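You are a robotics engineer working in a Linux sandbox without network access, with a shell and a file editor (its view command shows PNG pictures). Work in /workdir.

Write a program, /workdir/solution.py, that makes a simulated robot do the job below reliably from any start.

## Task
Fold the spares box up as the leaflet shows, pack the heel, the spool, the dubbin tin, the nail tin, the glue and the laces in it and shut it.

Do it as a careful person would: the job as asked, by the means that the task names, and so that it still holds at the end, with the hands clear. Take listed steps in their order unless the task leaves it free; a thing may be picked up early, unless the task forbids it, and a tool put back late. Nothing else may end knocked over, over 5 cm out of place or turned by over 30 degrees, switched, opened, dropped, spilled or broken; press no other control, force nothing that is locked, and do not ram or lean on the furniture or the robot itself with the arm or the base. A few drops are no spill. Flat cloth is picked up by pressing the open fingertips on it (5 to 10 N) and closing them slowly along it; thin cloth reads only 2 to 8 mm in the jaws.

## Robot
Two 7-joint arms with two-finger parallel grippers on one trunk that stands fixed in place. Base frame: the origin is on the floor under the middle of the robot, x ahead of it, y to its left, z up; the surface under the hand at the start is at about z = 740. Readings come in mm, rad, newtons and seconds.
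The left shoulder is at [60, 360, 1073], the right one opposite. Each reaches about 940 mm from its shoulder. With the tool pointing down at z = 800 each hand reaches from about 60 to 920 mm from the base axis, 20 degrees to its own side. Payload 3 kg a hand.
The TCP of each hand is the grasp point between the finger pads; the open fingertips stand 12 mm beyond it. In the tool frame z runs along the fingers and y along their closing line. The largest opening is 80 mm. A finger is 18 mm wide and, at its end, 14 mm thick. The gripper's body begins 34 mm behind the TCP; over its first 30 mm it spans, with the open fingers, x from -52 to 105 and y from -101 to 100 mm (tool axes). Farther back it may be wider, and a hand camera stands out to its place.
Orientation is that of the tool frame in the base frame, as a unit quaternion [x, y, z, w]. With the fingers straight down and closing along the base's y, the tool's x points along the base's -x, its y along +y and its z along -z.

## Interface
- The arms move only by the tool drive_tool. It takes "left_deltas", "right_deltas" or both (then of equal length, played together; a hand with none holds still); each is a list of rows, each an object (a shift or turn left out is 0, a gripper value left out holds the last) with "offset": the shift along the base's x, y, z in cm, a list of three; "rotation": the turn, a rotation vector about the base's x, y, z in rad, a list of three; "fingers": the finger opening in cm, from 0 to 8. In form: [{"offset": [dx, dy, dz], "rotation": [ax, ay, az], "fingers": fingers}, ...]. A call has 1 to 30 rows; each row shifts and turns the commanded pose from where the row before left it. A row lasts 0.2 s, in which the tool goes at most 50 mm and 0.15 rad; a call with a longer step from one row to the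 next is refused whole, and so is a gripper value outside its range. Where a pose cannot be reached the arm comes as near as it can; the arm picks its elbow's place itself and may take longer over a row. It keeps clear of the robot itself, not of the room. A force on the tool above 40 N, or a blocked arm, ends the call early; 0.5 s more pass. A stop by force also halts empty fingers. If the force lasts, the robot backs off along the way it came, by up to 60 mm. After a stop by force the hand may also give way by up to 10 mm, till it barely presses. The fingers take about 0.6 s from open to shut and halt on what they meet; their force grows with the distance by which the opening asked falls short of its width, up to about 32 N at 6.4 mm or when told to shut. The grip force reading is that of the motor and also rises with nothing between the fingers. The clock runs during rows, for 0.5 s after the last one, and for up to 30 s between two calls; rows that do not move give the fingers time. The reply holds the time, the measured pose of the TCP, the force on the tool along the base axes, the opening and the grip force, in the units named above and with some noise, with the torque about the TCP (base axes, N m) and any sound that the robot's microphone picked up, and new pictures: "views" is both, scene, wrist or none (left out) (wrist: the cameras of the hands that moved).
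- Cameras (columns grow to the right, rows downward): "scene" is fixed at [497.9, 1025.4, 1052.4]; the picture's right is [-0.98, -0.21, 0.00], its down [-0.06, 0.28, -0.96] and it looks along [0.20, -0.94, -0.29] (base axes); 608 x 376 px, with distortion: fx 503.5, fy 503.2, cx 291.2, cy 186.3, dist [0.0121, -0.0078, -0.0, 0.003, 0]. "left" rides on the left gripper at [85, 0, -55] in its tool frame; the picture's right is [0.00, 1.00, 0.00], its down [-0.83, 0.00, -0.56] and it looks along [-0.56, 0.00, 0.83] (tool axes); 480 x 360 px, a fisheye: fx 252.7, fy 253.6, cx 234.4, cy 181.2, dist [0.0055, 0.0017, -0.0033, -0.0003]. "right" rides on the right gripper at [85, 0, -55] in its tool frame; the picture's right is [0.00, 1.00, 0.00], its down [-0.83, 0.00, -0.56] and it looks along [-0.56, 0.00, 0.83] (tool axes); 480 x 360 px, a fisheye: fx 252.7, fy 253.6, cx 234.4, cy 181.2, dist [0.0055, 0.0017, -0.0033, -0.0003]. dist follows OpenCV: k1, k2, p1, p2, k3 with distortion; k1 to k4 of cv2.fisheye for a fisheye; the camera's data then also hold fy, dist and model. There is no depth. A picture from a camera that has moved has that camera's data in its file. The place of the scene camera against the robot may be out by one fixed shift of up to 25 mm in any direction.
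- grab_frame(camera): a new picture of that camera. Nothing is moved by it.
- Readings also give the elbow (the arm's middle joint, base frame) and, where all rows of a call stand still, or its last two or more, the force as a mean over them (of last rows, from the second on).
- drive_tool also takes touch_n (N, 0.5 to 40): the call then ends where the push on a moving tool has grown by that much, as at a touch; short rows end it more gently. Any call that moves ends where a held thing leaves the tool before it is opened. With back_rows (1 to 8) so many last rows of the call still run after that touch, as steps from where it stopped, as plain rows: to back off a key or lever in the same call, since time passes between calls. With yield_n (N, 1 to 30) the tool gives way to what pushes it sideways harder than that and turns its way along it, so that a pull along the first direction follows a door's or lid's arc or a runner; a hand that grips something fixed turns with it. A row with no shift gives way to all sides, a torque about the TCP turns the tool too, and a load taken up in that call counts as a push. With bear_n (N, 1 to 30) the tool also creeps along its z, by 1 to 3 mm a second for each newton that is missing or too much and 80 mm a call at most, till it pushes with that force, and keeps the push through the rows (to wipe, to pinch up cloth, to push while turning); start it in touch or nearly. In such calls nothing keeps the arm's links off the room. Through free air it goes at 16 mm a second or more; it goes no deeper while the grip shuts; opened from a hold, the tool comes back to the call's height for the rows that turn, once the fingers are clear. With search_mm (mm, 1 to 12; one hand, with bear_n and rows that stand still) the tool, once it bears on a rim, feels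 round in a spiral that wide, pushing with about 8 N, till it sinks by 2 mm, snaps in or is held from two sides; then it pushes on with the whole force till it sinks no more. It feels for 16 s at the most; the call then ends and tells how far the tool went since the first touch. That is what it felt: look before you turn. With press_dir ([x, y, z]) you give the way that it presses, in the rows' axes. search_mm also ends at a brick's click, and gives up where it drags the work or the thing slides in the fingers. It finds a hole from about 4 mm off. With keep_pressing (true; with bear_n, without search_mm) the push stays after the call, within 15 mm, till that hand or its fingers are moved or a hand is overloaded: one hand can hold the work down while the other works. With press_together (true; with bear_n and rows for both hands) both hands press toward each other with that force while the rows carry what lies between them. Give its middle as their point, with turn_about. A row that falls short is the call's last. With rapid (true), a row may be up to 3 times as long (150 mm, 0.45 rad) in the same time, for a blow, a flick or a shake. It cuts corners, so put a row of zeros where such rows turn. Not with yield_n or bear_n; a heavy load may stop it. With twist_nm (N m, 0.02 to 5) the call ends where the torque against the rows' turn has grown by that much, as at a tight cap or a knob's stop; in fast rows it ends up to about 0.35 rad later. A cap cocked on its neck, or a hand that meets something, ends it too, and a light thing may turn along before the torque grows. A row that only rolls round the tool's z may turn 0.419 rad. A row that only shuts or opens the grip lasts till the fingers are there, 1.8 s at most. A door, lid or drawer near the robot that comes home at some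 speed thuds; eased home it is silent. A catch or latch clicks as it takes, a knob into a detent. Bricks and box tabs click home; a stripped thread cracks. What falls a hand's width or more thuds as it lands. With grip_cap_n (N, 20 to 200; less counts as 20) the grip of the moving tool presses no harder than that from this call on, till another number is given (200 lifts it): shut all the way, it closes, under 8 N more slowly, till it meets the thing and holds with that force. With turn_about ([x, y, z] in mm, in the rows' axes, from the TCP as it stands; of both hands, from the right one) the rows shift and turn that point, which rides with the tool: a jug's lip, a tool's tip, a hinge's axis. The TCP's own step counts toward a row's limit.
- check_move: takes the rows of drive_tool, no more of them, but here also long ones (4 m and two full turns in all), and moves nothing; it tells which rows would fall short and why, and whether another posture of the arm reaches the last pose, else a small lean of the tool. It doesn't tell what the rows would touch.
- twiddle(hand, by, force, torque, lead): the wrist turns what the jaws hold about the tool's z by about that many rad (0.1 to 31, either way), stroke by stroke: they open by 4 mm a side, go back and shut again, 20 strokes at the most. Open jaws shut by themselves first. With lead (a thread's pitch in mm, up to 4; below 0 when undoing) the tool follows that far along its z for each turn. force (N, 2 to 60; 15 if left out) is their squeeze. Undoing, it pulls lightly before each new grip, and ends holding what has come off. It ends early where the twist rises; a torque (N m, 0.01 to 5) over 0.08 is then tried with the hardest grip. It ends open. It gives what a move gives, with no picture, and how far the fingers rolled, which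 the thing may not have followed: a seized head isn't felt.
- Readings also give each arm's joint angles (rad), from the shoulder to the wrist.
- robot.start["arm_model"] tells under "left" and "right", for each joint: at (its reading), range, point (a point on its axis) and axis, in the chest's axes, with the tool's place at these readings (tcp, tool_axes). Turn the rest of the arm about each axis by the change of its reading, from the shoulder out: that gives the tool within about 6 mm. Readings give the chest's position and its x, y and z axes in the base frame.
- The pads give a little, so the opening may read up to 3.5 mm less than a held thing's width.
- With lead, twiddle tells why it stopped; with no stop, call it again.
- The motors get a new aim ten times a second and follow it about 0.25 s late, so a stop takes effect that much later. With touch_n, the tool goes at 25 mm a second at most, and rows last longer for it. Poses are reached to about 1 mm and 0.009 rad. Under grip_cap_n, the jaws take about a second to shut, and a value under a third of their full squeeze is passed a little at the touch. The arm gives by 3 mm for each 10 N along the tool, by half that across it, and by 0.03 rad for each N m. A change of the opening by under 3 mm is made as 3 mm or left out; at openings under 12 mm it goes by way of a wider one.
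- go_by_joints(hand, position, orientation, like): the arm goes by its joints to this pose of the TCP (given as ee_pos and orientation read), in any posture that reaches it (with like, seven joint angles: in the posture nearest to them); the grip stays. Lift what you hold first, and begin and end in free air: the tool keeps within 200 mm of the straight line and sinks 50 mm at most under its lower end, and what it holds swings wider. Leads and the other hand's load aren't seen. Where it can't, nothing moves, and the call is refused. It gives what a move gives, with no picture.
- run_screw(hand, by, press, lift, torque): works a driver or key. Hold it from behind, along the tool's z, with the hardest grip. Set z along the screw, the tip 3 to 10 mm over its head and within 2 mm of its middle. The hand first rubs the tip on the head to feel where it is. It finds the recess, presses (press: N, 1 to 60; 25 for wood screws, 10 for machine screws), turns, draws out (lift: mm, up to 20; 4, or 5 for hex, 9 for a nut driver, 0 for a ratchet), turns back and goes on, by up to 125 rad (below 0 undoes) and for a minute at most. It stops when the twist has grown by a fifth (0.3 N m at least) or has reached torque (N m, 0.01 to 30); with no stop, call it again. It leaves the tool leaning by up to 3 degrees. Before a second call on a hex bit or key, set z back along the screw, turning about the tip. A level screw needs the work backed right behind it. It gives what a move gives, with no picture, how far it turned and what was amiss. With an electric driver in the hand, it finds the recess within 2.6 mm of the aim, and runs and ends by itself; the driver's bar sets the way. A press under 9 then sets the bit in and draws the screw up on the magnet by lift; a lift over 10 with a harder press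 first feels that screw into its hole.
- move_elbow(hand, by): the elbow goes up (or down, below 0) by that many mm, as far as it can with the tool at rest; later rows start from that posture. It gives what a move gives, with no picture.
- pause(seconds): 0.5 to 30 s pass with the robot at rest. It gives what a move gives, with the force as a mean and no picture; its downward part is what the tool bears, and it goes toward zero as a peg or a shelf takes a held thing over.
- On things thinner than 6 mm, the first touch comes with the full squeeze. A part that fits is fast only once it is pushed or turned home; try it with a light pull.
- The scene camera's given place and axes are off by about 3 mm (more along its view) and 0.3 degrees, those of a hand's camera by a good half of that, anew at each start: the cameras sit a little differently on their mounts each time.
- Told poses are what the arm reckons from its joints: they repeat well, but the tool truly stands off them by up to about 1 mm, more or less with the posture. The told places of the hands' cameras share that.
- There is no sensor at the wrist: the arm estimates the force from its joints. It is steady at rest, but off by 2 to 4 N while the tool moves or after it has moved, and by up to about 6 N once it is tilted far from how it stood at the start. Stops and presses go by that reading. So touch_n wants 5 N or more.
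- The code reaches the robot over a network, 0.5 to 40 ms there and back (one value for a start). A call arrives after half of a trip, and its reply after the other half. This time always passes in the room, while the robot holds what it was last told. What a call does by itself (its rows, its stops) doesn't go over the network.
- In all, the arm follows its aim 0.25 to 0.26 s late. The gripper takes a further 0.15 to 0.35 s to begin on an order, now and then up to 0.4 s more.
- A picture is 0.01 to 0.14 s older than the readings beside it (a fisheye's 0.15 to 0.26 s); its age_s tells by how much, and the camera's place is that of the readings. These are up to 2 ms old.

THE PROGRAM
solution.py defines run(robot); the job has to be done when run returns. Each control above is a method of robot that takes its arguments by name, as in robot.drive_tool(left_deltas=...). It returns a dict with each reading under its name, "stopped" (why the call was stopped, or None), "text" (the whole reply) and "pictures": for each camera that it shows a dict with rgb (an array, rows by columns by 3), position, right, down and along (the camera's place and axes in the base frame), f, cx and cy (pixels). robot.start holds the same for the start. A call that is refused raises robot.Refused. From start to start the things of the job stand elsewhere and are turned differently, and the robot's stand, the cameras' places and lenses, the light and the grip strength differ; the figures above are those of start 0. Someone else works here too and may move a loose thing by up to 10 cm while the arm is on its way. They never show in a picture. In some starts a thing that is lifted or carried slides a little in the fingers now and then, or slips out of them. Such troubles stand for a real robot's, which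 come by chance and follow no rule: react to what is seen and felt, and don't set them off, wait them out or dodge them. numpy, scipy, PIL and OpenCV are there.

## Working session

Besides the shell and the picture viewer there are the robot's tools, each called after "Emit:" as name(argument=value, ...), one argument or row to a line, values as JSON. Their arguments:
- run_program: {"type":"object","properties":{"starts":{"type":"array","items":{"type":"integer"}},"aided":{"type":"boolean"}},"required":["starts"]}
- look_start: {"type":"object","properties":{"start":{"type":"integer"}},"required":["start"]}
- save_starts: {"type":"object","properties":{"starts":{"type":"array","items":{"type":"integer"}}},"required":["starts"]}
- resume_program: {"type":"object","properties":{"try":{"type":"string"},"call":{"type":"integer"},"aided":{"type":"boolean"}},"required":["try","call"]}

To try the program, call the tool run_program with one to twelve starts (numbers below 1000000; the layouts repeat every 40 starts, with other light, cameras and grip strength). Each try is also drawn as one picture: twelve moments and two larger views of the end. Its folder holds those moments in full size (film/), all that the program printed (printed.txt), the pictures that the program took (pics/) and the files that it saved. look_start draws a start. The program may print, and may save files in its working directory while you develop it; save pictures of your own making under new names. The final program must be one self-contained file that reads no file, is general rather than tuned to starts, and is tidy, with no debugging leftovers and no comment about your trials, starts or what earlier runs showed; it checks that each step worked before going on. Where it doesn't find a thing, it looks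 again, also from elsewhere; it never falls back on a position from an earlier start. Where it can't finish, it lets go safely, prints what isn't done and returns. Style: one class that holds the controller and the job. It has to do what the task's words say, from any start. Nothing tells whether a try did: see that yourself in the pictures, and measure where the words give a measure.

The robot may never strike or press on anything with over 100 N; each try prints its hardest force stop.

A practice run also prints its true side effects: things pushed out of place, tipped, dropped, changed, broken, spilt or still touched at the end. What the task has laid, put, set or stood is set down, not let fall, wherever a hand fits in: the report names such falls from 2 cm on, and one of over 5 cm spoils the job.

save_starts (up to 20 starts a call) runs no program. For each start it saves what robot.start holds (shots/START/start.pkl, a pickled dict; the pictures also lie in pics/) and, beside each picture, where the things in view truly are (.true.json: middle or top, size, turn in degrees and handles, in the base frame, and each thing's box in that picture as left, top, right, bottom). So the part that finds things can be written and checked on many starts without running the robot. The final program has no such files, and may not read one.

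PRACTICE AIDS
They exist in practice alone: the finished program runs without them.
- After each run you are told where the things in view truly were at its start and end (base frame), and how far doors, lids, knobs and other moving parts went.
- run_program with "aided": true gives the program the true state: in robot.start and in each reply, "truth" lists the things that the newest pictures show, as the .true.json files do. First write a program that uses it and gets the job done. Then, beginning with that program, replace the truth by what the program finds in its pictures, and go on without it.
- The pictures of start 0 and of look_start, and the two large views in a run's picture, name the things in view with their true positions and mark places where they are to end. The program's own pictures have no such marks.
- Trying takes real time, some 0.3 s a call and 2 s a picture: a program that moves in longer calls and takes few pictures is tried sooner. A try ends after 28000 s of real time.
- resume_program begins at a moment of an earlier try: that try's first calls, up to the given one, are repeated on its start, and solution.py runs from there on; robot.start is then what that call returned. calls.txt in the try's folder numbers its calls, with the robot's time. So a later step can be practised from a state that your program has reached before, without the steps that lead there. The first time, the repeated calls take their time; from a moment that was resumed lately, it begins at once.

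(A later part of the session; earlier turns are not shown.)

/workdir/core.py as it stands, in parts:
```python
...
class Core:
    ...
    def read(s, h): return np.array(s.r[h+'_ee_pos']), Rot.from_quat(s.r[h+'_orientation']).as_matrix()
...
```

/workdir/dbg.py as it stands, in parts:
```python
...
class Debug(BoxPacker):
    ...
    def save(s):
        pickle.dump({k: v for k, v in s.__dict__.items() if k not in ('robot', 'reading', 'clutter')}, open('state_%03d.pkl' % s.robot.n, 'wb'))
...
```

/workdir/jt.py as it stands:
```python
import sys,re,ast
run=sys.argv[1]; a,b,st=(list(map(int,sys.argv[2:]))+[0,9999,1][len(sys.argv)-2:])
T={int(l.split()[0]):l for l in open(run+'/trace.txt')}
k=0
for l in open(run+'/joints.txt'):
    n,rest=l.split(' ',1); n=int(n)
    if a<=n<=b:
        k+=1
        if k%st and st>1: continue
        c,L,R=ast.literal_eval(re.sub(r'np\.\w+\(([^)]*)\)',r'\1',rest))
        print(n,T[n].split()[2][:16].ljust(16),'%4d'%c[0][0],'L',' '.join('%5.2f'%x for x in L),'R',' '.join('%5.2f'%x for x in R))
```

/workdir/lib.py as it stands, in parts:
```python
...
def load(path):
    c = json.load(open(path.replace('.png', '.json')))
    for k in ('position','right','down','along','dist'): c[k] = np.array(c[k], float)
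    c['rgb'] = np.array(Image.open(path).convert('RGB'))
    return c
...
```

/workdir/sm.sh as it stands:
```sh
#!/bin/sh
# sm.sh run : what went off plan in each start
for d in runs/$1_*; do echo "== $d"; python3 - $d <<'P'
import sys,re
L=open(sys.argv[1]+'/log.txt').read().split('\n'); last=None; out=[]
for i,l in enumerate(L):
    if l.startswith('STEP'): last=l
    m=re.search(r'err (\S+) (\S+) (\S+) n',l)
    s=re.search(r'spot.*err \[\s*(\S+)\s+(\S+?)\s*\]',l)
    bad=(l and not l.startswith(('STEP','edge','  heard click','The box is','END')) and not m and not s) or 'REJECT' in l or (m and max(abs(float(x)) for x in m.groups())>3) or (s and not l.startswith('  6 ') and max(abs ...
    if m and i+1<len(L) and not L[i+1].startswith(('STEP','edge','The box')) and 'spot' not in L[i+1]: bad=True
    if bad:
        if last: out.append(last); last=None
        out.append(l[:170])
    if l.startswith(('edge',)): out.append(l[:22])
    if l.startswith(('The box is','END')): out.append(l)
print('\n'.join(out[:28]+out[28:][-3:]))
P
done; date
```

Emit:
run_program(
  starts=[0,1,20,22,34,35,8,11],
  aided=true,
)

```text
start 0: the program ran to its end; ended at 682 s after 335 calls; force stops 0; side effects: none; picture: runs/061_start0/film.png
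truly, at the start (base frame, mm): spares box middle [654.0, 224.0, 742.0], turned -6.0 degrees; heel middle [839.0, -29.0, 748.0], turned 179.0 degrees; spares box inside top [655.0, 226.0, 743.0], turned -6.0 degrees; spool middle [715.0, -176.0, 751.0], turned -136.0 degrees; dubbin tin middle [596.0, -39.0, 748.0], turned -50.0 degrees; nail tin middle [746.0, -87.0, 748.0], turned -70.0 degrees; glue middle [499.0, -44.0, 749.0], turned 115.0 degrees; laces middle [620.0, -133.0, 749.0], turned -130.0 degrees; spares box back wall middle [666.0, 337.0, 742.0], turned to -0.1 degrees (shut 90.0, open 0.0); spares box left back ear middle [528.0, 350.0, 742.0], turned to -0.0 degrees (shut 90.0, open 0.0); spares box left side middle [517.0, 238.0, 742.0], turned to -0.0 degrees (shut 90.0, open 0.0); spares box lid middle [677.0, 445.0, 742.0], turned to 0.1 degrees (shut 90.0, open 0.0); spares box left lid wing middle [550.0, 461.0, 742.0], turned to 0.0 degrees (shut 90.0, open 0.0); spares box right back ear middle [803.0, 322.0, 742.0], turned to -0.0 degrees (shut 90.0, open 0.0); spares box front wall middle [643.0, 112.0, 742.0], turned to 0.0 degrees (shut 90.0, open 0.0); spares box left front ear middle [506.0, 126.0, 742.0], turned to 0.0 degrees (shut 90.0, open 0.0)
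truly, at the end (base frame, mm): spares box middle [581.0, 0.0, 741.0], turned 0.0 degrees; heel middle [841.0, -45.0, 748.0], turned 179.0 degrees; spares box inside top [581.0, 2.0, 743.0], turned 0.0 degrees; spool middle [715.0, -176.0, 751.0], turned -136.0 degrees; dubbin tin middle [776.0, -136.0, 748.0], turned -56.0 degrees; nail tin middle [786.0, -197.0, 748.0], turned -74.0 degrees; laces middle [642.0, -188.0, 749.0], turned -89.0 degrees; spares box lid flap middle [583.0, 238.0, 911.0], turned to 59.4 degrees (shut 90.0, open 0.0); spares box right side middle [693.0, 0.0, 768.0], turned to 89.0 degrees (shut 90.0, open 0.0); spares box right front ear middle [664.0, -84.0, 769.0], turned to 89.6 degrees (shut 90.0, open 0.0); spares box lid middle [583.0, 186.0, 832.0], turned to 5.8 degrees (shut 90.0, open 0.0); spares box left lid wing middle [477.0, 175.0, 849.0], turned to 94.1 degrees (shut 90.0, open 0.0); spares box right lid wing middle [688.0, 173.0, 849.0], turned to 95.5 degrees (shut 90.0, open 0.0); spares box wall top middle [581.0, -83.0, 795.0], turned to 85.3 degrees (shut 90.0, open 0.0); spares box inner wall middle [581.0, -79.0, 769.0], turned to 93.9 degrees (shut 90.0, open 0.0); spares box front wall middle [581.0, -87.0, 768.0], turned to 89.5 degrees (shut 90.0, open 0.0)
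truly, parts that move: spares box back wall turns from 90 (shut) to 0 (open) degrees: -0.1 at the start, -1 to 17.1 on the way, 13.7 at the end; spares box left back ear turns from 90 (shut) to 0 (open) degrees: -0 at the start, -0 to 164.8 on the way, 94.2 at the end; spares box left side turns from 90 (shut) to 0 (open) degrees: -0 at the start, -0.3 to 91.8 on the way, 89 at the end; spares box lid turns from 90 (shut) to 0 (open) degrees: 0.1 at the start, -1.5 to 18.8 on the way, 5.8 at the end; spares box left lid wing turns from 90 (shut) to 0 (open) degrees: 0 at the start, 0 to 162.9 on the way, 94.1 at the end; spares box right back ear turns from 90 (shut) to 0 (open) degrees: -0 at the start, -0 to 166.6 on the way, 95.3 at the end; spares box front wall turns from 90 (shut) to 0 (open) degrees: 0 at the start, 0 to 90.5 on the way, 89.5 at the end; spares box left front ear turns from 90 (shut) to 0 (open) degrees: 0 at the start, -0.1 to 164.8 on the way, 89.6 at the end

start 1: the program ran to its end; ended at 747 s after 366 calls; force stops 1, the hardest at 42 N; side effects: none; picture: runs/061_start1/film.png
truly, at the start (base frame, mm): spares box middle [683.0, 195.0, 742.0], turned 14.0 degrees; heel middle [563.0, 18.0, 751.0], turned -103.0 degrees; spares box inside top [683.0, 196.0, 743.0], turned 14.0 degrees; spool middle [683.0, -112.0, 751.0], turned -13.0 degrees; dubbin tin middle [766.0, -86.0, 748.0], turned -44.0 degrees; nail tin middle [847.0, -55.0, 748.0], turned 109.0 degrees; glue middle [577.0, -75.0, 749.0], turned -48.0 degrees; laces middle [782.0, -217.0, 749.0], turned -153.0 degrees; spares box left side middle [549.0, 161.0, 742.0], turned to -0.0 degrees (shut 90.0, open 0.0); spares box left back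 ear middle [522.0, 270.0, 742.0], turned to 0.0 degrees (shut 90.0, open 0.0); spares box left front ear middle [577.0, 52.0, 741.0], turned to -0.0 degrees (shut 90.0, open 0.0); spares box back wall middle [656.0, 304.0, 742.0], turned to -0.0 degrees (shut 90.0, open 0.0); spares box left lid wing middle [505.0, 381.0, 742.0], turned to -0.0 degrees (shut 90.0, open 0.0); spares box front wall middle [711.0, 85.0, 742.0], turned to -0.0 degrees (shut 90.0, open 0.0); spares box wall top middle [719.0, 56.0, 742.0], turned to -0.0 degrees (shut 90.0, open 0.0); spares box lid middle [629.0, 409.0, 742.0], turned to 0.0 degrees (shut 90.0, open 0.0)
truly, at the end (base frame, mm): spares box middle [544.0, -6.0, 741.0], turned 2.0 degrees; heel middle [616.0, -224.0, 748.0], turned -179.0 degrees; spares box inside top [544.0, -4.0, 743.0], turned 2.0 degrees; spool middle [684.0, -301.0, 751.0], turned -10.0 degrees; dubbin tin middle [766.0, -295.0, 748.0], turned -51.0 degrees; nail tin middle [698.0, -242.0, 748.0], turned 154.0 degrees; glue middle [580.0, -294.0, 749.0], turned -90.0 degrees; laces middle [782.0, -217.0, 749.0], turned -153.0 degrees; spares box wall top middle [546.0, -89.0, 795.0], turned to 86.4 degrees (shut 90.0, open 0.0); spares box lid flap middle [535.0, 315.0, 787.0], turned to 1.1 degrees (shut 90.0, open 0.0); spares box front wall middle [546.0, -92.0, 768.0], turned to 89.5 degrees (shut 90.0, open 0.0); spares box inner wall middle [546.0, -85.0, 769.0], turned to 92.8 degrees (shut 90.0, open 0.0); spares box lid middle [538.0, 213.0, 768.0], turned to -1.9 degrees (shut 90.0, open 0.0); spares box right lid wing middle [659.0, 217.0, 784.0], turned to 48.7 degrees (shut 90.0, open 0.0); spares box left lid wing middle [432.0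, 210.0, 788.0], turned to 93.5 degrees (shut 90.0, open 0.0); spares box right side middle [656.0, -3.0, 768.0], turned to 88.9 degrees (shut 90.0, open 0.0)
truly, parts that move: spares box left side turns from 90 (shut) to 0 (open) degrees: -0 at the start, -1.4 to 90.9 on the way, 88.9 at the end; spares box left back ear turns from 90 (shut) to 0 (open) degrees: 0 at the start, 0 to 165.2 on the way, 94.1 at the end; spares box left front ear turns from 90 (shut) to 0 (open) degrees: -0 at the start, -0 to 165.3 on the way, 89.6 at the end; spares box back wall turns from 90 (shut) to 0 (open) degrees: -0 at the start, -0.8 to 17.5 on the way, 12.3 at the end; spares box left lid wing turns from 90 (shut) to 0 (open) degrees: -0 at the start, -0 to 162.5 on the way, 93.5 at the end; spares box front wall turns from 90 (shut) to 0 (open) degrees: -0 at the start, -0 to 90.5 on the way, 89.5 at the end; spares box wall top turns from 90 (shut) to 0 (open) degrees: -0 at the start, -0 to 98.7 on the way, 86.4 at the end; spares box lid turns from 90 (shut) to 0 (open) degrees: 0 at the start, -2 to 13.4 on the way, -1.9 at the end

start 20: the program ran to its end; ended at 674 s after 311 calls; force stops 1, the hardest at 40 N; side effects: none; picture: runs/061_start20/film.png
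truly, at the start (base frame, mm): spares box middle [645.0, 107.0, 741.0], turned -8.0 degrees; heel middle [835.0, -292.0, 748.0], turned 89.0 degrees; spares box inside top [645.0, 109.0, 743.0], turned -8.0 degrees; spool middle [630.0, -179.0, 751.0], turned 96.0 degrees; dubbin tin middle [699.0, -207.0, 748.0], turned -157.0 degrees; nail tin middle [899.0, -376.0, 748.0], turned 111.0 degrees; glue middle [671.0, -334.0, 749.0], turned -151.0 degrees; laces middle [574.0, -322.0, 749.0], turned 61.0 degrees; spares box back wall middle [661.0, 219.0, 741.0], turned to -0.0 degrees (shut 90.0, open 0.0); spares box inner wall middle [620.0, -63.0, 741.0], turned to -0.0 degrees (shut 90.0, open 0.0); spares box right side middle [782.0, 87.0, 741.0], turned to 0.0 degrees (shut 90.0, open 0.0); spares box front wall middle [628.0, -5.0, 741.0], turned to -0.0 degrees (shut 90.0, open 0.0); spares box left side middle [508.0, 127.0, 741.0], turned to 0.0 degrees (shut 90.0, open 0.0); spares box wall top middle [624.0, -34.0, 741.0], turned to -0.0 degrees (shut 90.0, open 0.0); spares box right back ear middle [798.0, 199.0, 741.0], turned to 0.0 degrees (shut 90.0, open 0.0); spares box left back ear middle [525.0, 239.0, 741.0], turned to 0.0 degrees (shut 90.0, open 0.0)
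truly, at the end (base frame, mm): spares box middle [557.0, 1.0, 741.0], turned 5.0 degrees; heel middle [835.0, -292.0, 748.0], turned 89.0 degrees; spares box inside top [557.0, 3.0, 743.0], turned 5.0 degrees; spool middle [687.0, -405.0, 751.0], turned 94.0 degrees; dubbin tin middle [699.0, -207.0, 748.0], turned -157.0 degrees; nail tin middle [899.0, -376.0, 748.0], turned 111.0 degrees; glue middle [671.0, -334.0, 749.0], turned -151.0 degrees; laces middle [574.0, -322.0, 749.0], turned 61.0 degrees; spares box wall top middle [564.0, -82.0, 795.0], turned to 85.9 degrees (shut 90.0, open 0.0); spares box lid flap middle [532.0, 319.0, 795.0], turned to 1.1 degrees (shut 90.0, open 0.0); spares box front wall middle [564.0, -85.0, 768.0], turned to 89.5 degrees (shut 90.0, open 0.0); spares box inner wall middle [563.0, -78.0, 769.0], turned to 93.3 degrees (shut 90.0, open 0.0); spares box left front ear middle [481.0, -89.0, 769.0], turned to 89.6 degrees (shut 90.0, open 0.0); spares box right front ear middle [646.0, -75.0, 769.0], turned to 89.6 degrees (shut 90.0, open 0.0); spares box lid middle [540.0, 218.0, 772.0], turned to -1.3 degrees (shut 90.0, open 0.0); spares box right lid wing middle [660.0, 228.0, 788.0], turned to 47.4 degrees (shut 90.0, open 0.0)
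truly, parts that move: spares box back wall turns from 90 (shut) to 0 (open) degrees: -0 at the start, -0.8 to 17.4 on the way, 14 at the end; spares box inner wall turns from 90 (shut) to 0 (open) degrees: -0 at the start, -0 to 111.8 on the way, 93.3 at the end; spares box right side turns from 90 (shut) to 0 (open) degrees: 0 at the start, -0.1 to 92 on the way, 89 at the end; spares box front wall turns from 90 (shut) to 0 (open) degrees: -0 at the start, -0 to 90.6 on the way, 89.5 at the end; spares box left side turns from 90 (shut) to 0 (open) degrees: 0 at the start, -1.4 to 92 on the way, 88.9 at the end; spares box wall top turns from 90 (shut) to 0 (open) degrees: -0 at the start, -0 to 98.6 on the way, 85.9 at the end; spares box right back ear turns from 90 (shut) to 0 (open) degrees: 0 at the start, 0 to 165.6 on the way, 94 at the end; spares box left back ear turns from 90 (shut) to 0 (open) degrees: 0 at the start, 0 to 164.5 on the way, 93.8 at the end

start 22: the program ran to its end; ended at 897 s after 453 calls; force stops 0; side effects: none; picture: runs/061_start22/film.png
truly, at the start (base frame, mm): spares box middle [475.0, 246.0, 742.0], turned 11.0 degrees; heel middle [649.0, -127.0, 748.0], turned -51.0 degrees; spares box inside top [475.0, 248.0, 743.0], turned 11.0 degrees; spool middle [513.0, -196.0, 751.0], turned 104.0 degrees; dubbin tin middle [330.0, -14.0, 748.0], turned 26.0 degrees; nail tin middle [371.0, -203.0, 748.0], turned -28.0 degrees; glue middle [527.0, -20.0, 749.0], turned 174.0 degrees; laces middle [678.0, -233.0, 749.0], turned -173.0 degrees; leaflet middle [778.0, 244.0, 873.0], turned -88.0 degrees; spares box right side middle [611.0, 273.0, 742.0], turned to -0.0 degrees (shut 90.0, open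 0.0); spares box right back ear middle [589.0, 383.0, 742.0], turned to -0.0 degrees (shut 90.0, open 0.0); spares box right front ear middle [632.0, 162.0, 742.0], turned to 0.0 degrees (shut 90.0, open 0.0); spares box back wall middle [454.0, 357.0, 742.0], turned to -0.1 degrees (shut 90.0, open 0.0); spares box inner wall middle [508.0, 77.0, 742.0], turned to 0.0 degrees (shut 90.0, open 0.0); spares box right lid wing middle [558.0, 491.0, 742.0], turned to 0.0 degrees (shut 90.0, open 0.0); spares box front wall middle [497.0, 135.0, 742.0], turned to 0.0 degrees (shut 90.0, open 0.0)
truly, at the end (base frame, mm): spares box wall top middle [415.0, -86.0, 795.0], turned to 84.1 degrees (shut 90.0, open 0.0); spares box front wall middle [415.0, -90.0, 768.0], turned to 89.5 degrees (shut 90.0, open 0.0); spares box inner wall middle [415.0, -82.0, 769.0], turned to 95.0 degrees (shut 90.0, open 0.0); spares box lid middle [414.0, 4.0, 792.0], turned to 94.1 degrees (shut 90.0, open 0.0); spares box right side middle [526.0, -1.0, 768.0], turned to 89.6 degrees (shut 90.0, open 0.0); spares box back wall middle [413.0, 85.0, 768.0], turned to 87.8 degrees (shut 90.0, open 0.0); spares box left side middle [302.0, -4.0, 768.0], turned to 89.6 degrees (shut 90.0, open 0.0); leaflet middle [778.0, 244.0, 873.0], turned -88.0 degrees; suede eraser middle [412.0, -532.0, 757.0], turned -90.0 degrees; cream jar middle [322.0, -547.0, 763.0], turned -90.0 degrees
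truly, parts that move: spares box right side turns from 90 (shut) to 0 (open) degrees: -0 at the start, -0.2 to 92 on the way, 89.6 at the end; spares box right back ear turns from 90 (shut) to 0 (open) degrees: -0 at the start, -0 to 166.5 on the way, 89.7 at the end; spares box right front ear turns from 90 (shut) to 0 (open) degrees: 0 at the start, 0 to 165.9 on the way, 89.6 at the end; spares box back wall turns from 90 (shut) to 0 (open) degrees: -0.1 at the start, -0.8 to 90.5 on the way, 87.8 at the end; spares box inner wall turns from 90 (shut) to 0 (open) degrees: 0 at the start, 0 to 112.7 on the way, 95 at the end; spares box right lid wing turns from 90 (shut) to 0 (open) degrees: 0 at the start, 0 to 166 on the way, 95.6 at the end; spares box front wall turns from 90 (shut) to 0 (open) degrees: 0 at the start, 0 to 90.5 on the way, 89.5 at the end; spares box left back ear turns from 90 (shut) to 0 (open) degrees: -0 at the start, -0 to 165.5 on the way, 89.7 at the end

start 34: the program ran to its end; ended at 900 s after 460 calls; force stops 0; side effects: none; picture: runs/061_start34/film.png
truly, at the start (base frame, mm): spares box middle [494.0, 253.0, 741.0], turned 28.0 degrees; heel middle [468.0, -144.0, 748.0], turned 152.0 degrees; spares box inside top [494.0, 254.0, 743.0], turned 28.0 degrees; spool middle [606.0, 24.0, 751.0], turned 141.0 degrees; dubbin tin middle [572.0, -81.0, 748.0], turned 116.0 degrees; nail tin middle [701.0, -231.0, 748.0], turned -155.0 degrees; glue middle [409.0, -20.0, 749.0], turned 103.0 degrees; laces middle [745.0, -75.0, 749.0], turned 80.0 degrees; spares box right side middle [617.0, 318.0, 741.0], turned to 0.0 degrees (shut 90.0, open 0.0); spares box right front ear middle [669.0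, 218.0, 741.0], turned to -0.0 degrees (shut 90.0, open 0.0); leaflet middle [850.0, 234.0, 873.0], turned -89.0 degrees; spares box right back ear middle [564.0, 417.0, 741.0], turned to 0.0 degrees (shut 90.0, open 0.0); spares box front wall middle [548.0, 153.0, 741.0], turned to -0.0 degrees (shut 90.0, open 0.0); spares box wall top middle [562.0, 126.0, 741.0], turned to -0.0 degrees (shut 90.0, open 0.0); spares box inner wall middle [575.0, 100.0, 741.0], turned to -0.0 degrees (shut 90.0, open 0.0); spares box back wall middle [441.0, 353.0, 741.0], turned to -0.0 degrees (shut 90.0, open 0.0)
truly, at the end (base frame, mm): spares box wall top middle [509.0, -86.0, 795.0], turned to 85.5 degrees (shut 90.0, open 0.0); spares box front wall middle [509.0, -89.0, 768.0], turned to 89.5 degrees (shut 90.0, open 0.0); spares box inner wall middle [509.0, -82.0, 769.0], turned to 93.7 degrees (shut 90.0, open 0.0); spares box lid middle [509.0, 5.0, 792.0], turned to 93.7 degrees (shut 90.0, open 0.0); spares box left side middle [397.0, -2.0, 768.0], turned to 89.5 degrees (shut 90.0, open 0.0); spares box right side middle [621.0, -2.0, 768.0], turned to 89.5 degrees (shut 90.0, open 0.0); spares box back wall middle [509.0, 86.0, 768.0], turned to 87.7 degrees (shut 90.0, open 0.0); suede eraser middle [462.0, -482.0, 757.0], turned -90.0 degrees; leaflet middle [850.0, 234.0, 873.0], turned -89.0 degrees
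truly, parts that move: spares box right side turns from 90 (shut) to 0 (open) degrees: 0 at the start, -0.1 to 91.9 on the way, 89.5 at the end; spares box right front ear turns from 90 (shut) to 0 (open) degrees: -0 at the start, -0 to 165.9 on the way, 89.6 at the end; spares box right back ear turns from 90 (shut) to 0 (open) degrees: 0 at the start, 0 to 164.9 on the way, 89.7 at the end; spares box front wall turns from 90 (shut) to 0 (open) degrees: -0 at the start, -0 to 90.5 on the way, 89.5 at the end; spares box wall top turns from 90 (shut) to 0 (open) degrees: -0 at the start, -0.1 to 98.3 on the way, 85.5 at the end; spares box inner wall turns from 90 (shut) to 0 (open) degrees: -0 at the start, -0 to 111.6 on the way, 93.7 at the end; spares box back wall turns from 90 (shut) to 0 (open) degrees: -0 at the start, -1.2 to 90.6 on the way, 87.7 at the end; spares box left back ear turns from 90 (shut) to 0 (open) degrees: 0 at the start, 0 to 165.1 on the way, 89.7 at the end

start 35: the program ran to its end; ended at 723 s after 347 calls; force stops 2, the hardest at 40 N; side effects: none; picture: runs/061_start35/film.png
truly, at the start (base frame, mm): spares box middle [679.0, 185.0, 742.0], turned 39.0 degrees; heel middle [659.0, -79.0, 748.0], turned -49.0 degrees; spares box inside top [678.0, 186.0, 743.0], turned 39.0 degrees; spool middle [717.0, -294.0, 751.0], turned -154.0 degrees; dubbin tin middle [684.0, -164.0, 748.0], turned -52.0 degrees; nail tin middle [838.0, -142.0, 748.0], turned 103.0 degrees; glue middle [917.0, -197.0, 749.0], turned -66.0 degrees; laces middle [601.0, -206.0, 749.0], turned 51.0 degrees; spares box back wall middle [608.0, 273.0, 742.0], turned to -0.1 degrees (shut 90.0, open 0.0); spares box left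 side middle [572.0, 98.0, 742.0], turned to -0.0 degrees (shut 90.0, open 0.0); spares box left back ear middle [501.0, 185.0, 742.0], turned to -0.0 degrees (shut 90.0, open 0.0); spares box front wall middle [750.0, 97.0, 742.0], turned to 0.0 degrees (shut 90.0, open 0.0); spares box right side middle [786.0, 272.0, 742.0], turned to -0.0 degrees (shut 90.0, open 0.0); spares box left front ear middle [643.0, 11.0, 742.0], turned to 0.0 degrees (shut 90.0, open 0.0); spares box wall top middle [769.0, 74.0, 742.0], turned to -0.0 degrees (shut 90.0, open 0.0); spares box lid middle [539.0, 357.0, 742.0], turned to 0.1 degrees (shut 90.0, open 0.0)
truly, at the end (base frame, mm): spares box middle [559.0, 0.0, 741.0], turned 2.0 degrees; heel middle [628.0, -271.0, 748.0], turned -90.0 degrees; spares box inside top [559.0, 2.0, 743.0], turned 2.0 degrees; spool middle [717.0, -294.0, 751.0], turned -154.0 degrees; dubbin tin middle [684.0, -348.0, 748.0], turned -52.0 degrees; nail tin middle [815.0, -354.0, 748.0], turned 137.0 degrees; glue middle [917.0, -197.0, 749.0], turned -66.0 degrees; laces middle [601.0, -345.0, 749.0], turned 90.0 degrees; spares box wall top middle [562.0, -83.0, 795.0], turned to 86.7 degrees (shut 90.0, open 0.0); spares box lid flap middle [549.0, 318.0, 798.0], turned to 1.0 degrees (shut 90.0, open 0.0); spares box front wall middle [562.0, -86.0, 768.0], turned to 89.5 degrees (shut 90.0, open 0.0); spares box inner wall middle [562.0, -79.0, 769.0], turned to 92.5 degrees (shut 90.0, open 0.0); spares box lid middle [552.0, 218.0, 773.0], turned to -0.7 degrees (shut 90.0, open 0.0); spares box left lid wing middle [446.0, 213.0, 794.0], turned to 93.4 degrees (shut 90.0, open 0.0); spares box right lid wing middle [674.0, 222.0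, 788.0], turned to 43.1 degrees (shut 90.0, open 0.0); spares box left side middle [447.0, -3.0, 768.0], turned to 89.0 degrees (shut 90.0, open 0.0)
truly, parts that move: spares box back wall turns from 90 (shut) to 0 (open) degrees: -0.1 at the start, -0.6 to 17.5 on the way, 14 at the end; spares box left side turns from 90 (shut) to 0 (open) degrees: -0 at the start, -1.3 to 91.5 on the way, 89 at the end; spares box left back ear turns from 90 (shut) to 0 (open) degrees: -0 at the start, -0.2 to 165.9 on the way, 92.1 at the end; spares box front wall turns from 90 (shut) to 0 (open) degrees: 0 at the start, 0 to 90.5 on the way, 89.5 at the end; spares box right side turns from 90 (shut) to 0 (open) degrees: -0 at the start, -0.2 to 92 on the way, 89 at the end; spares box left front ear turns from 90 (shut) to 0 (open) degrees: 0 at the start, 0 to 162.9 on the way, 89.6 at the end; spares box wall top turns from 90 (shut) to 0 (open) degrees: -0 at the start, -0 to 98.6 on the way, 86.7 at the end; spares box lid turns from 90 (shut) to 0 (open) degrees: 0.1 at the start, -1.4 to 13.8 on the way, -0.7 at the end

start 8: the program ran to its end; ended at 866 s after 452 calls; force stops 1, the hardest at 48 N; side effects: none; picture: runs/061_start8/film.png
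truly, at the start (base frame, mm): spares box middle [594.0, 320.0, 741.0], turned 35.0 degrees; heel middle [606.0, -110.0, 748.0], turned 5.0 degrees; spares box inside top [593.0, 321.0, 743.0], turned 35.0 degrees; spool middle [607.0, -15.0, 751.0], turned 124.0 degrees; dubbin tin middle [521.0, -42.0, 748.0], turned -141.0 degrees; nail tin middle [779.0, -181.0, 748.0], turned 178.0 degrees; glue middle [454.0, 68.0, 749.0], turned 12.0 degrees; laces middle [573.0, 60.0, 749.0], turned -156.0 degrees; spares box left side middle [482.0, 240.0, 741.0], turned to 0.0 degrees (shut 90.0, open 0.0); spares box left front ear middle [547.0, 148.0, 741.0], turned to -0.0 degrees (shut 90.0, open 0.0); spares box left back ear middle [417.0, 332.0, 741.0], turned to 0.0 degrees (shut 90.0, open 0.0); spares box front wall middle [660.0, 227.0, 741.0], turned to -0.0 degrees (shut 90.0, open 0.0); spares box back wall middle [529.0, 412.0, 741.0], turned to -0.0 degrees (shut 90.0, open 0.0); spares box wall top middle [677.0, 203.0, 741.0], turned to -0.0 degrees (shut 90.0, open 0.0); spares box inner wall middle [694.0, 179.0, 741.0], turned to -0.0 degrees (shut 90.0, open 0.0); spares box left lid wing middle [361.0, 430.0, 741.0], turned to 0.0 degrees (shut 90.0, open 0.0)
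truly, at the end (base frame, mm): spares box middle [553.0, -1.0, 741.0], turned -1.0 degrees; spares box wall top middle [552.0, -85.0, 795.0], turned to 85.4 degrees (shut 90.0, open 0.0); spares box front wall middle [551.0, -88.0, 768.0], turned to 89.5 degrees (shut 90.0, open 0.0); spares box inner wall middle [552.0, -81.0, 769.0], turned to 93.8 degrees (shut 90.0, open 0.0); spares box lid middle [553.0, 6.0, 792.0], turned to 94.2 degrees (shut 90.0, open 0.0); spares box right side middle [665.0, -3.0, 768.0], turned to 89.6 degrees (shut 90.0, open 0.0); spares box left side middle [441.0, 1.0, 768.0], turned to 89.6 degrees (shut 90.0, open 0.0); suede eraser middle [562.0, -432.0, 757.0], turned -90.0 degrees; spares box back wall middle [554.0, 86.0, 768.0], turned to 87.7 degrees (shut 90.0, open 0.0); cream jar middle [472.0, -447.0, 763.0], turned -90.0 degrees; leaflet middle [904.0, 329.0, 873.0], turned -91.0 degrees; welt brush middle [472.0, -552.0, 759.0], turned -90.0 degrees
truly, parts that move: spares box left side turns from 90 (shut) to 0 (open) degrees: 0 at the start, -0.1 to 91.3 on the way, 89.6 at the end; spares box left front ear turns from 90 (shut) to 0 (open) degrees: -0 at the start, -0 to 164.9 on the way, 89.6 at the end; spares box left back ear turns from 90 (shut) to 0 (open) degrees: 0 at the start, 0 to 163.5 on the way, 89.7 at the end; spares box front wall turns from 90 (shut) to 0 (open) degrees: -0 at the start, -0 to 90.6 on the way, 89.5 at the end; spares box back wall turns from 90 (shut) to 0 (open) degrees: -0 at the start, -0.8 to 90.6 on the way, 87.7 at the end; spares box wall top turns from 90 (shut) to 0 (open) degrees: -0 at the start, -0 to 98.1 on the way, 85.4 at the end; spares box inner wall turns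 from 90 (shut) to 0 (open) degrees: -0 at the start, -0 to 110.6 on the way, 93.8 at the end; spares box left lid wing turns from 90 (shut) to 0 (open) degrees: 0 at the start, 0 to 159.9 on the way, 92.2 at the end

start 11: the program ran to its end; ended at 625 s after 296 calls; force stops 0; side effects: none; picture: runs/061_start11/film.png
truly, at the start (base frame, mm): spares box middle [550.0, 210.0, 741.0], turned 6.0 degrees; heel middle [811.0, -89.0, 748.0], turned -23.0 degrees; spares box inside top [550.0, 212.0, 743.0], turned 6.0 degrees; spool middle [622.0, -48.0, 751.0], turned 10.0 degrees; dubbin tin middle [458.0, 23.0, 751.0], turned 158.0 degrees; nail tin middle [711.0, -225.0, 748.0], turned 145.0 degrees; glue middle [576.0, -164.0, 749.0], turned 97.0 degrees; laces middle [480.0, -185.0, 749.0], turned 25.0 degrees; spares box left side middle [413.0, 195.0, 741.0], turned to 0.0 degrees (shut 90.0, open 0.0); spares box back wall middle [538.0, 323.0, 741.0], turned to 0.0 degrees (shut 90.0, open 0.0); spares box left back ear middle [401.0, 307.0, 741.0], turned to 0.0 degrees (shut 90.0, open 0.0); spares box front wall middle [563.0, 98.0, 741.0], turned to -0.0 degrees (shut 90.0, open 0.0); spares box left front ear middle [425.0, 84.0, 741.0], turned to 0.0 degrees (shut 90.0, open 0.0); spares box wall top middle [566.0, 68.0, 741.0], turned to 0.0 degrees (shut 90.0, open 0.0); spares box right side middle [688.0, 226.0, 742.0], turned to -0.0 degrees (shut 90.0, open 0.0); spares box lid middle [526.0, 430.0, 741.0], turned to 0.0 degrees (shut 90.0, open 0.0)
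truly, at the end (base frame, mm): spares box middle [559.0, -4.0, 741.0], turned -1.0 degrees; heel middle [811.0, -89.0, 748.0], turned -23.0 degrees; spares box inside top [559.0, -2.0, 743.0], turned -1.0 degrees; spool middle [511.0, -259.0, 751.0], turned 14.0 degrees; dubbin tin middle [441.0, -260.0, 748.0], turned 158.0 degrees; nail tin middle [711.0, -225.0, 748.0], turned 145.0 degrees; glue middle [580.0, -246.0, 749.0], turned 91.0 degrees; laces middle [480.0, -185.0, 749.0], turned 25.0 degrees; spares box wall top middle [557.0, -87.0, 795.0], turned to 87.5 degrees (shut 90.0, open 0.0); spares box lid flap middle [564.0, 315.0, 796.0], turned to 1.3 degrees (shut 90.0, open 0.0); spares box front wall middle [557.0, -91.0, 768.0], turned to 89.5 degrees (shut 90.0, open 0.0); spares box inner wall middle [557.0, -84.0, 769.0], turned to 91.8 degrees (shut 90.0, open 0.0); spares box lid middle [562.0, 214.0, 773.0], turned to -1.5 degrees (shut 90.0, open 0.0); spares box left lid wing middle [460.0, 214.0, 793.0], turned to 103.5 degrees (shut 90.0, open 0.0); spares box right lid wing middle [690.0, 215.0, 774.0], turned to 1.4 degrees (shut 90.0, open 0.0); spares box right side middle [671.0, -6.0, 768.0], turned to 89.0 degrees (shut 90.0, open 0.0)
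truly, parts that move: spares box left side turns from 90 (shut) to 0 (open) degrees: 0 at the start, -0.1 to 92 on the way, 89 at the end; spares box back wall turns from 90 (shut) to 0 (open) degrees: 0 at the start, -0.4 to 16.7 on the way, 14.3 at the end; spares box left back ear turns from 90 (shut) to 0 (open) degrees: 0 at the start, 0 to 165.1 on the way, 94.4 at the end; spares box front wall turns from 90 (shut) to 0 (open) degrees: -0 at the start, -0 to 90.5 on the way, 89.5 at the end; spares box left front ear turns from 90 (shut) to 0 (open) degrees: 0 at the start, -0.1 to 167 on the way, 89.6 at the end; spares box wall top turns from 90 (shut) to 0 (open) degrees: 0 at the start, 0 to 98.6 on the way, 87.5 at the end; spares box right side turns from 90 (shut) to 0 (open) degrees: -0 at the start, -0.2 to 91.4 on the way, 89 at the end; spares box lid turns from 90 (shut) to 0 (open) degrees: 0 at the start, -1.6 to 13.7 on the way, -1.5 at the end
```

```bash
cd /workdir && ./sm.sh 061 | cut -c1-150 | grep -v "  withdraw"
```

```text
== runs/061_start0
edge 446.0 leaflet 844
STEP lock the front wall 189
  STOP call 202 squeeze_front stopped in row 7 (right hand): the held thing left the tool; the commanded pose is now the measured one
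STEP raise the back wall 282
  297 spot heel 0.05 [838.9 -34.2] err [-0.1 -5.2] -89
Stopped: there is no room to put the heel aside. Not done: pack the heel, pack the glue, pack the laces, pack the dubbin tin, pack the nail tin, pack 
END 682s cpu 9s
== runs/061_start1
edge 498.0 leaflet 953
  71 spot heel 0.29 NONE [612.0, -227.0, 748.0]
  75 spot heel 0.28 NONE [612.0, -227.0, 748.0]
  79 spot heel 0.28 NONE [612.0, -227.0, 748.0]
  81 spot heel 1.00 NONE [612.0, -227.0, 748.0]
  83 spot heel 1.00 NONE [612.0, -227.0, 748.0]
  87 spot heel 0.25 NONE [612.0, -227.0, 748.0]
  91 spot heel 0.27 NONE [612.0, -227.0, 748.0]
STEP lock the front wall 227
  MISS call 242 right 4 every row is in reach
  STOP call 249 squeeze_front stopped in row 7 (right hand): the force on the tool passed its limit at 42 N (the readings are from after the stop); th
STEP fold the far wing 288
304 596s box 558 -5 3.9 err 0.1 -0.1 -0.1 n196 m0.28 FW=90(90) WT=80(87) IW=99(92) BW=15 NW=95 NS=89 NFE=90(90) NBE=93 FW=7(43) FS=89 FFE=90(90) FBE=9
318 632s box 550 -8 6.0 err 0.5 -0.5 0.0 n199 m0.30 FW=90(90) WT=80(87) IW=99(92) BW=15 NW=95 NS=89 NFE=90(90) NBE=93 FW=44(43) FS=89 FFE=90(90) FBE=9
332 669s box 531 -12 1.0 err 0.7 -0.1 0.0 n195 m0.29 FW=90(90) WT=80(87) IW=99(92) BW=14 NW=95 NS=89 NFE=90(90) NBE=93 FW=47(46) FS=89 FFE=90(90) FBE=
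352 712s box 555 -3 4.0 err 1.0 -0.1 0.0 n199 m0.27 FW=90(90) WT=80(86) IW=99(93) BW=13 NW=95 NS=89 NFE=90(90) NBE=93 FW=47(46) FS=89 FFE=90(90) FBE=9
366 747s box 545 -6 1.7 err 0.9 0.1 -0.3 n193 m0.28 FW=90(90) WT=80(86) IW=99(93) BW=12 NW=95 NS=89 NFE=90(90) NBE=93 FW=50(49) FS=89 FFE=90(90) FBE=9
Stopped: couldn't fold the far wing. Not done: fold the box, pack the heel, pack the glue, pack the laces, pack the dubbin tin, pack the nail tin, pac
END 747s cpu 11s
== runs/061_start11
edge 400.0 leaflet 818
STEP lock the front wall 168
  STOP call 181 squeeze_front stopped in row 3 (right hand): the held thing left the tool; the commanded pose is now the measured one
STEP fold the near wing 225
239 491s box 558 -4 -1.0 err 2.0 0.1 0.0 n211 m0.30 FW=90(90) WT=80(88) IW=99(92) BW=16 NW=-45(94) NS=89 NFE=90(90) NBE=93 FS=89 FFE=90(90) FBE=93
253 523s box 559 -4 -1.0 err 1.6 0.2 -0.0 n213 m0.29 FW=90(90) WT=80(88) IW=99(92) BW=16 NW=-56(102) NS=89 NFE=90(90) NBE=93 FS=89 FFE=90(90) FBE=93
267 556s box 559 -4 -1.1 err 1.5 0.2 -0.1 n216 m0.32 FW=90(90) WT=80(88) IW=99(92) BW=16 NW=-58(103) NS=89 NFE=90(90) NBE=93 FS=89 FFE=90(90) FBE=93
282 592s box 560 -4 -1.1 err 1.9 -0.3 -0.1 n215 m0.35 FW=90(90) WT=80(88) IW=99(92) BW=16 NW=-58(104) NS=89 NFE=90(90) NBE=93 FS=89 FFE=90(90) FBE=93
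296 625s box 560 -4 -1.0 err 1.4 -0.1 -0.0 n219 m0.30 FW=90(90) WT=80(88) IW=99(92) BW=16 NW=-58(104) NS=89 NFE=90(90) NBE=93 FS=89 FFE=90(90) FBE=93
Stopped: couldn't fold the near wing. Not done: fold the box, pack the heel, pack the glue, pack the laces, pack the dubbin tin, pack the nail tin, pa
END 625s cpu 8s
== runs/061_start20
edge 498.0 leaflet 903
STEP lift the far ears 36
51 90s box 560 108 -0.2 err 0.2 0.6 -0.2 n232 m0.17 NFE=14 NBE=14 FFE=6 FBE=7
STEP lock the front wall 154
  STOP call 167 squeeze_front stopped in row 3 (right hand): the held thing left the tool; the commanded pose is now the measured one
  MISS call 190 right 14 every row is in reach
  MISS call 192 right 13 every row is in reach
STEP fold the far wing 227
243 520s box 559 -2 3.0 err 0.4 0.9 0.0 n185 m0.30 FW=90(90) WT=80(87) IW=99(92) BW=15 NW=94 NS=89 NFE=90(90) NBE=93 FW=10(43) FS=89 FFE=90(90) FBE=93
259 558s box 553 -4 4.7 err 0.5 1.0 -0.3 n189 m0.28 FW=90(90) WT=80(87) IW=99(92) BW=14 NW=94 NS=89 NFE=90(90) NBE=93 FW=43(43) FS=89 FFE=90(90) FBE=9
273 594s box 539 -8 0.6 err 0.5 0.4 0.6 n185 m0.26 FW=90(90) WT=80(87) IW=99(92) BW=12 NW=94 NS=89 NFE=90(90) NBE=93 FW=48(47) FS=89 FFE=90(90) FBE=93
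  STOP call 285 fold_tuck stopped in row 5 (right hand): the force on the tool passed its limit at 40 N (the readings are from after the stop); th
While trying to fold the far wing: stopped in row 5 (right hand): the force on the tool passed its limit at 40 N (the readings are from after the stop
295 636s box 561 2 0.9 err 0.5 0.4 -0.1 n188 m0.30 FW=90(90) WT=80(86) IW=99(93) BW=14 NW=94(94) NS=89 NFE=90(90) NBE=93 FW=47 FS=89 FFE=90(90) FBE=93
311 674s box 558 1 4.7 err 0.7 0.4 -0.3 n194 m0.31 FW=90(90) WT=80(86) IW=99(93) BW=13 NW=94 NS=89 NFE=90(90) NBE=93 FW=47(47) FS=89 FFE=90(90) FBE=93
Stopped: couldn't fold the far wing. Not done: fold the box, pack the heel, pack the glue, pack the laces, pack the dubbin tin, pack the nail tin, pac
END 674s cpu 8s
== runs/061_start22
edge 252.0 leaflet 678
  STOP call 14 park stopped in row 5 (right hand): the held thing left the tool; the commanded pose is now the measured one
  STOP call 27 park stopped in row 4 (right hand): the held thing left the tool; the commanded pose is now the measured one
STEP lift the near ears 63
77 125s box 438 114 -0.3 err 0.8 -0.2 -0.3 n230 m0.23 
STEP lock the front wall 199
  STOP call 212 squeeze_front stopped in row 5 (right hand): the held thing left the tool; the commanded pose is now the measured one
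  STOP call 213 squeeze_front stopped in row 7 (right hand): the held thing left the tool; the commanded pose is now the measured one
STEP fold the near wing 258
272 555s box 487 -3 -0.3 err 1.0 0.3 -0.3 n209 m0.30 FW=90(90) WT=80(87) IW=99(92) BW=14 NW=-45(95) NS=89 NFE=90(90) NBE=93 FS=89 FFE=90(90) FBE=93
STEP raise the back wall 322
  347 spot heel 0.22 NONE [414.0, 41.0, 751.0]
  349 spot heel 0.23 NONE [414.0, 41.0, 751.0]
  352 spot heel 0.17 [408.7  46. ] err [-5.3  5. ] 82
The box is folded, packed and shut.
END 896s cpu 11s
== runs/061_start34
edge 300.0 leaflet 756
  STOP call 27 set_down stopped in row 1 (right hand): the held thing left the tool; the commanded pose is now the measured one
  33 spot dubbin tin 1.00 NONE [571.0, -254.0, 748.0]
STEP lift the near ears 77
93 147s box 493 254 27.2 err -1.0 0.5 0.2 n195 m0.14 
  MISS call 106 left 4 every row is in reach
110 183s box 517 113 -0.5 err -0.3 -1.0 0.5 n231 m0.22 
STEP lock the front wall 226
  STOP call 239 squeeze_front stopped in row 6 (right hand): the held thing left the tool; the commanded pose is now the measured one
  STOP call 240 squeeze_front stopped in row 6 (right hand): the held thing left the tool; the commanded pose is now the measured one
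STEP raise the back wall 328
  353 spot heel 0.21 NONE [508.0, 41.0, 751.0]
  355 spot heel 0.20 NONE [508.0, 41.0, 751.0]
  357 spot heel 0.24 NONE [508.0, 41.0, 751.0]
The box is folded, packed and shut.
END 900s cpu 12s
== runs/061_start35
edge 498.0 leaflet 886
STEP lock the front wall 181
  MISS call 196 right 5 every row is in reach
  MISS call 224 right 6 every row is in reach
STEP fold the far wing 263
279 572s box 563 -3 3.4 err 0.6 -0.5 0.4 n207 m0.37 FW=90(90) WT=80(88) IW=99(91) BW=15 NW=95 NS=89 NFE=90(90) NBE=93 FW=14(43) FS=89 FFE=90(90) FBE=9
294 609s box 559 -4 5.8 err 0.5 -0.7 -0.2 n206 m0.32 FW=90(90) WT=80(88) IW=99(91) BW=14 NW=95 NS=89 NFE=90(90) NBE=93 FW=44(43) FS=89 FFE=90(90) FBE=
  STOP call 301 fold_tuck stopped in row 9 (left hand): the force on the tool passed its limit at 40 N (the readings are from after the stop); the
While trying to fold the far wing: stopped in row 9 (left hand): the force on the tool passed its limit at 40 N (the readings are from after the stop)
311 644s box 558 -4 10.3 err 1.5 -0.8 0.3 n195 m0.31 FW=90(90) WT=80(88) IW=99(91) BW=14 NW=95 NS=89 NFE=90(90) NBE=93 FW=44(43) FS=89 FFE=90(90) FBE=
325 680s box 538 -6 6.5 err 1.0 -0.9 0.5 n198 m0.36 FW=90(90) WT=80(88) IW=99(91) BW=14 NW=95 NS=89 NFE=90(90) NBE=93 FW=45(43) FS=89 FFE=90(90) FBE=9
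  STOP call 337 fold_tuck stopped in row 6 (right hand): the force on the tool passed its limit at 40 N (the readings are from after the stop); th
While trying to fold the far wing: stopped in row 6 (right hand): the force on the tool passed its limit at 40 N (the readings are from after the stop
347 722s box 560 -0 2.1 err 1.0 -0.4 0.1 n205 m0.25 FW=90(90) WT=80(87) IW=99(92) BW=14 NW=95(93) NS=89 NFE=90(90) NBE=93 FW=44 FS=89 FFE=90(90) FBE=9
Stopped: couldn't fold the far wing. Not done: fold the box, pack the heel, pack the glue, pack the laces, pack the dubbin tin, pack the nail tin, pac
END 722s cpu 9s
== runs/061_start8
edge 398.0 leaflet 806
STEP lift the far ears 90
105 171s box 559 108 -0.1 err 0.1 0.7 -0.1 n233 m0.17 NFE=14 NBE=14 FFE=8 FBE=10
STEP raise the front wall 184
  STOP call 188 raise_front stopped in row 9 (left hand): the held thing left the tool; the commanded pose is now the measured one
While trying to raise the front wall: stopped in row 9 (left hand): the held thing left the tool; the commanded pose is now the measured one
  STOP call 189 withdraw stopped in row 11 (left hand): the force on the tool passed its limit at 48 N (the readings are from after the stop); th
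194 367s box 553 106 1.0 err -0.5 0.5 0.0 n237 m0.20 NS=47 NFE=87(85) NBE=93 FS=39 FFE=86(86) FBE=94
STEP raise the back wall 318
The box is folded, packed and shut.
END 866s cpu 12s
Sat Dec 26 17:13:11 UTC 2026
```

```bash
cd /workdir && for s in 1 0; do n=$(grep "STEP fold the far wing" runs/061_start$s/log.txt | awk '{print $NF}'); echo start $s; awk -v n=$n '$1>n&&$1<=n+11' runs/061_start$s/trace.txt | cut -c1-90; python3 jt.py runs/061_start$s $((n+5)) $((n+8)); done; awk '$1>=185&&$1<=190' runs/061_start8/trace.txt | cut -c1-100
```

```text
start 1
289 564 fold_tuck:1104 l [179.6 244.5  18.8] F[-1. -3.  2.] w0.0  
290 565 fold_tuck:1105 l [157.7 244.5  16.4] F[-0. -1.  1.] w0.0  
291 571 fold_tuck:1106 r [-59.4 181.3  82.6] F[-1. -2.  2.] w0.0  
292 572 fold_tuck:1106 r [-58.6 181.6  55.9] F[-2. -2.  2.] w0.0  
293 574 fold_tuck:1107 r [-59.  181.9  18.6] F[-1. -1.  6.] w0.0  
294 576 fold_tuck:1108 r [-59.1 182.1  17.9] F[-5. -4. 18.] w0.0  
295 578 fold_tuck:1109 l [128.1 246.1  41. ] F[6. 2. 1.] w0.0  
296 584 fold_tuck:1110 l [ 96.4 249.   21.4] F[20.  8.  2.] w0.0  
297 586 fold_tuck:1111 l [131.  244.9  38.8] F[-1. -2.  0.] w0.0  
298 587 fold_tuck:1112 l [145.8 244.5 108.2] F[-2. -0. -1.] w0.0  
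299 588 fold_tuck:1113 r [-59.6 181.5  39.3] F[-1. -2.  2.] w0.0  
293 fold_tuck:1107     73 L  0.12  1.10  0.06  1.11  0.02  1.37  0.15 R  0.83  0.84  0.08  1.73  0.82  0.32  1.68
294 fold_tuck:1108     73 L  0.12  1.10  0.06  1.11  0.02  1.37  0.15 R  0.82  0.85  0.08  1.73  0.83  0.31  1.67
295 fold_tuck:1109     59 L  0.12  0.86  0.06  1.50  0.02  1.11  0.16 R  0.83  0.84  0.08  1.74  0.82  0.32  1.68
296 fold_tuck:1110     35 L  0.12  0.77  0.06  1.74  0.02  0.88  0.16 R  0.83  0.84  0.08  1.74  0.83  0.32  1.68
start 0
253 513 fold_tuck:1104 l [179.4 244.4  18.6] F[-1.  0.  2.] w0.0  
254 514 fold_tuck:1105 l [157.6 244.8  16. ] F[-0.  1.  3.] w0.0  
255 521 fold_tuck:1106 r [-58.1 184.3  82.2] F[ 0.  2. -3.] w0.0  
256 522 fold_tuck:1106 r [-57.9 183.9  55.5] F[ 1. -0. -2.] w0.0  
257 524 fold_tuck:1107 r [-58.1 184.5  21.1] F[-5. -4.  9.] w0.0  
258 525 fold_tuck:1108 r [-57.7 184.5  19.4] F[-6. -5. 17.] w0.0  
259 528 fold_tuck:1109 l [128.2 244.4  40.6] F[ 6. -2.  1.] w0.0  
260 534 fold_tuck:1110 l [ 89.2 244.3  20.3] F[0. 0. 7.] w0.0  
261 535 fold_tuck:1111 l [131.9 244.3  38.1] F[-2. -1.  0.] w0.0  
262 536 fold_tuck:1112 l [146.5 244.5 108.7] F[ 0. -1.  2.] w0.0  
263 537 fold_tuck:1113 r [-58.4 184.3  37.4] F[0. 0. 0.] w0.0  
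257 fold_tuck:1107     68 L  0.20  1.14 -0.07  1.04  0.13  1.40  0.09 R  0.76  0.86  0.14  1.72  0.67  0.29  1.81
258 fold_tuck:1108     68 L  0.20  1.14 -0.07  1.04  0.13  1.40  0.09 R  0.76  0.86  0.14  1.72  0.67  0.29  1.80
259 fold_tuck:1109     53 L  0.26  0.88 -0.11  1.46  0.15  1.13  0.08 R  0.76  0.87  0.14  1.71  0.68  0.29  1.80
260 fold_tuck:1110     21 L  0.28  0.78 -0.11  1.72  0.16  0.91  0.07 R  0.76  0.87  0.14  1.71  0.68  0.29  1.80
185 351 pinch:402 l [103.9  80.8  51.6] F[-2. -1.  1.] w33.9  
186 353 pinch:403 l [103.8  81.1  50.2] F[-2.  0.  1.] w2.7  
187 355 raise_front:994 l [103.3  66.9  50.5] F[-3.  1.  1.] w2.7  
188 358 raise_front:995 l [ 81.2  77.8 112.3] F[-1. -1.  0.] w0.0 stopped in row 9 (left hand): the 
189 360 withdraw:432 l [105.9  77.9  86.3] F[-2.  0.  6.] w0.0 stopped in row 11 (left hand): the fo
190 362 let_go:409 l [105.7  78.   86.4] F[-2.  0.  0.] w33.9  
```

```bash
cd /workdir && cat off.py; cat > v1.py <<'E'
exec(open('off.py').read())
from PIL import Image
ims=[]
for run,n in (('061_start1',71),('061_start34',353),('061_start22',347),('061_start0',297)):
    f=open(f'runs/{run}/pics.pkl','rb')
    while True:
        r=pickle.load(f)
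        if r[0]==n: break
    ims.append(r[3]['rgb'][20:300,80:400])
Image.fromarray(np.vstack([np.hstack(ims[:2]),np.hstack(ims[2:])])).resize((960,840)).save('/tmp/a.png')
E
python3 v1.py
```

```text
import pickle,glob,sys
exec(open('head.py').read()+open('motion.py').read()+open('vision.py').read()+open('job.py').read())
np.set_printoptions(precision=1,suppress=True,linewidth=200)
class R: pass
def records(d):
    out=[]
    with open(d+'/pics.pkl','rb') as f:
        while True:
            try: out.append(pickle.load(f))
            except EOFError: return out
def job_of(d,n=None):
    fs=sorted(glob.glob(d+'/state_*.pkl')); f=[x for x in fs if n is None or int(x[-7:-4])<=n] or fs[:1]
    b=BoxPacker.__new__(BoxPacker); b.__dict__.update(pickle.load(open(f[-1],'rb'))); return b
def dev(b,rec):
    n,hand,w,pic,T=rec[:5]; b.reading={hand+'_width':w}
    p=b.develop(hand,{'pictures':{hand:pic}}); p['T']=T; p['n']=n; return p
def crop(b,p,c,r=50,k=3,z=0,key='rgb'):
    g=np.dstack([*np.meshgrid(np.arange(c[0]+r,c[0]-r,-1/k),np.arange(c[1]+r,c[1]-r,-1/k),indexing='ij'),np.full((2*r*k,2*r*k),TABLE+z)])
    return sample(p[key],b.pixels(p,g))
def topix(c,r,k,pts): return np.stack([(c[1]+r-pts[:,1])*k,(c[0]+r-pts[:,0])*k],1)
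```

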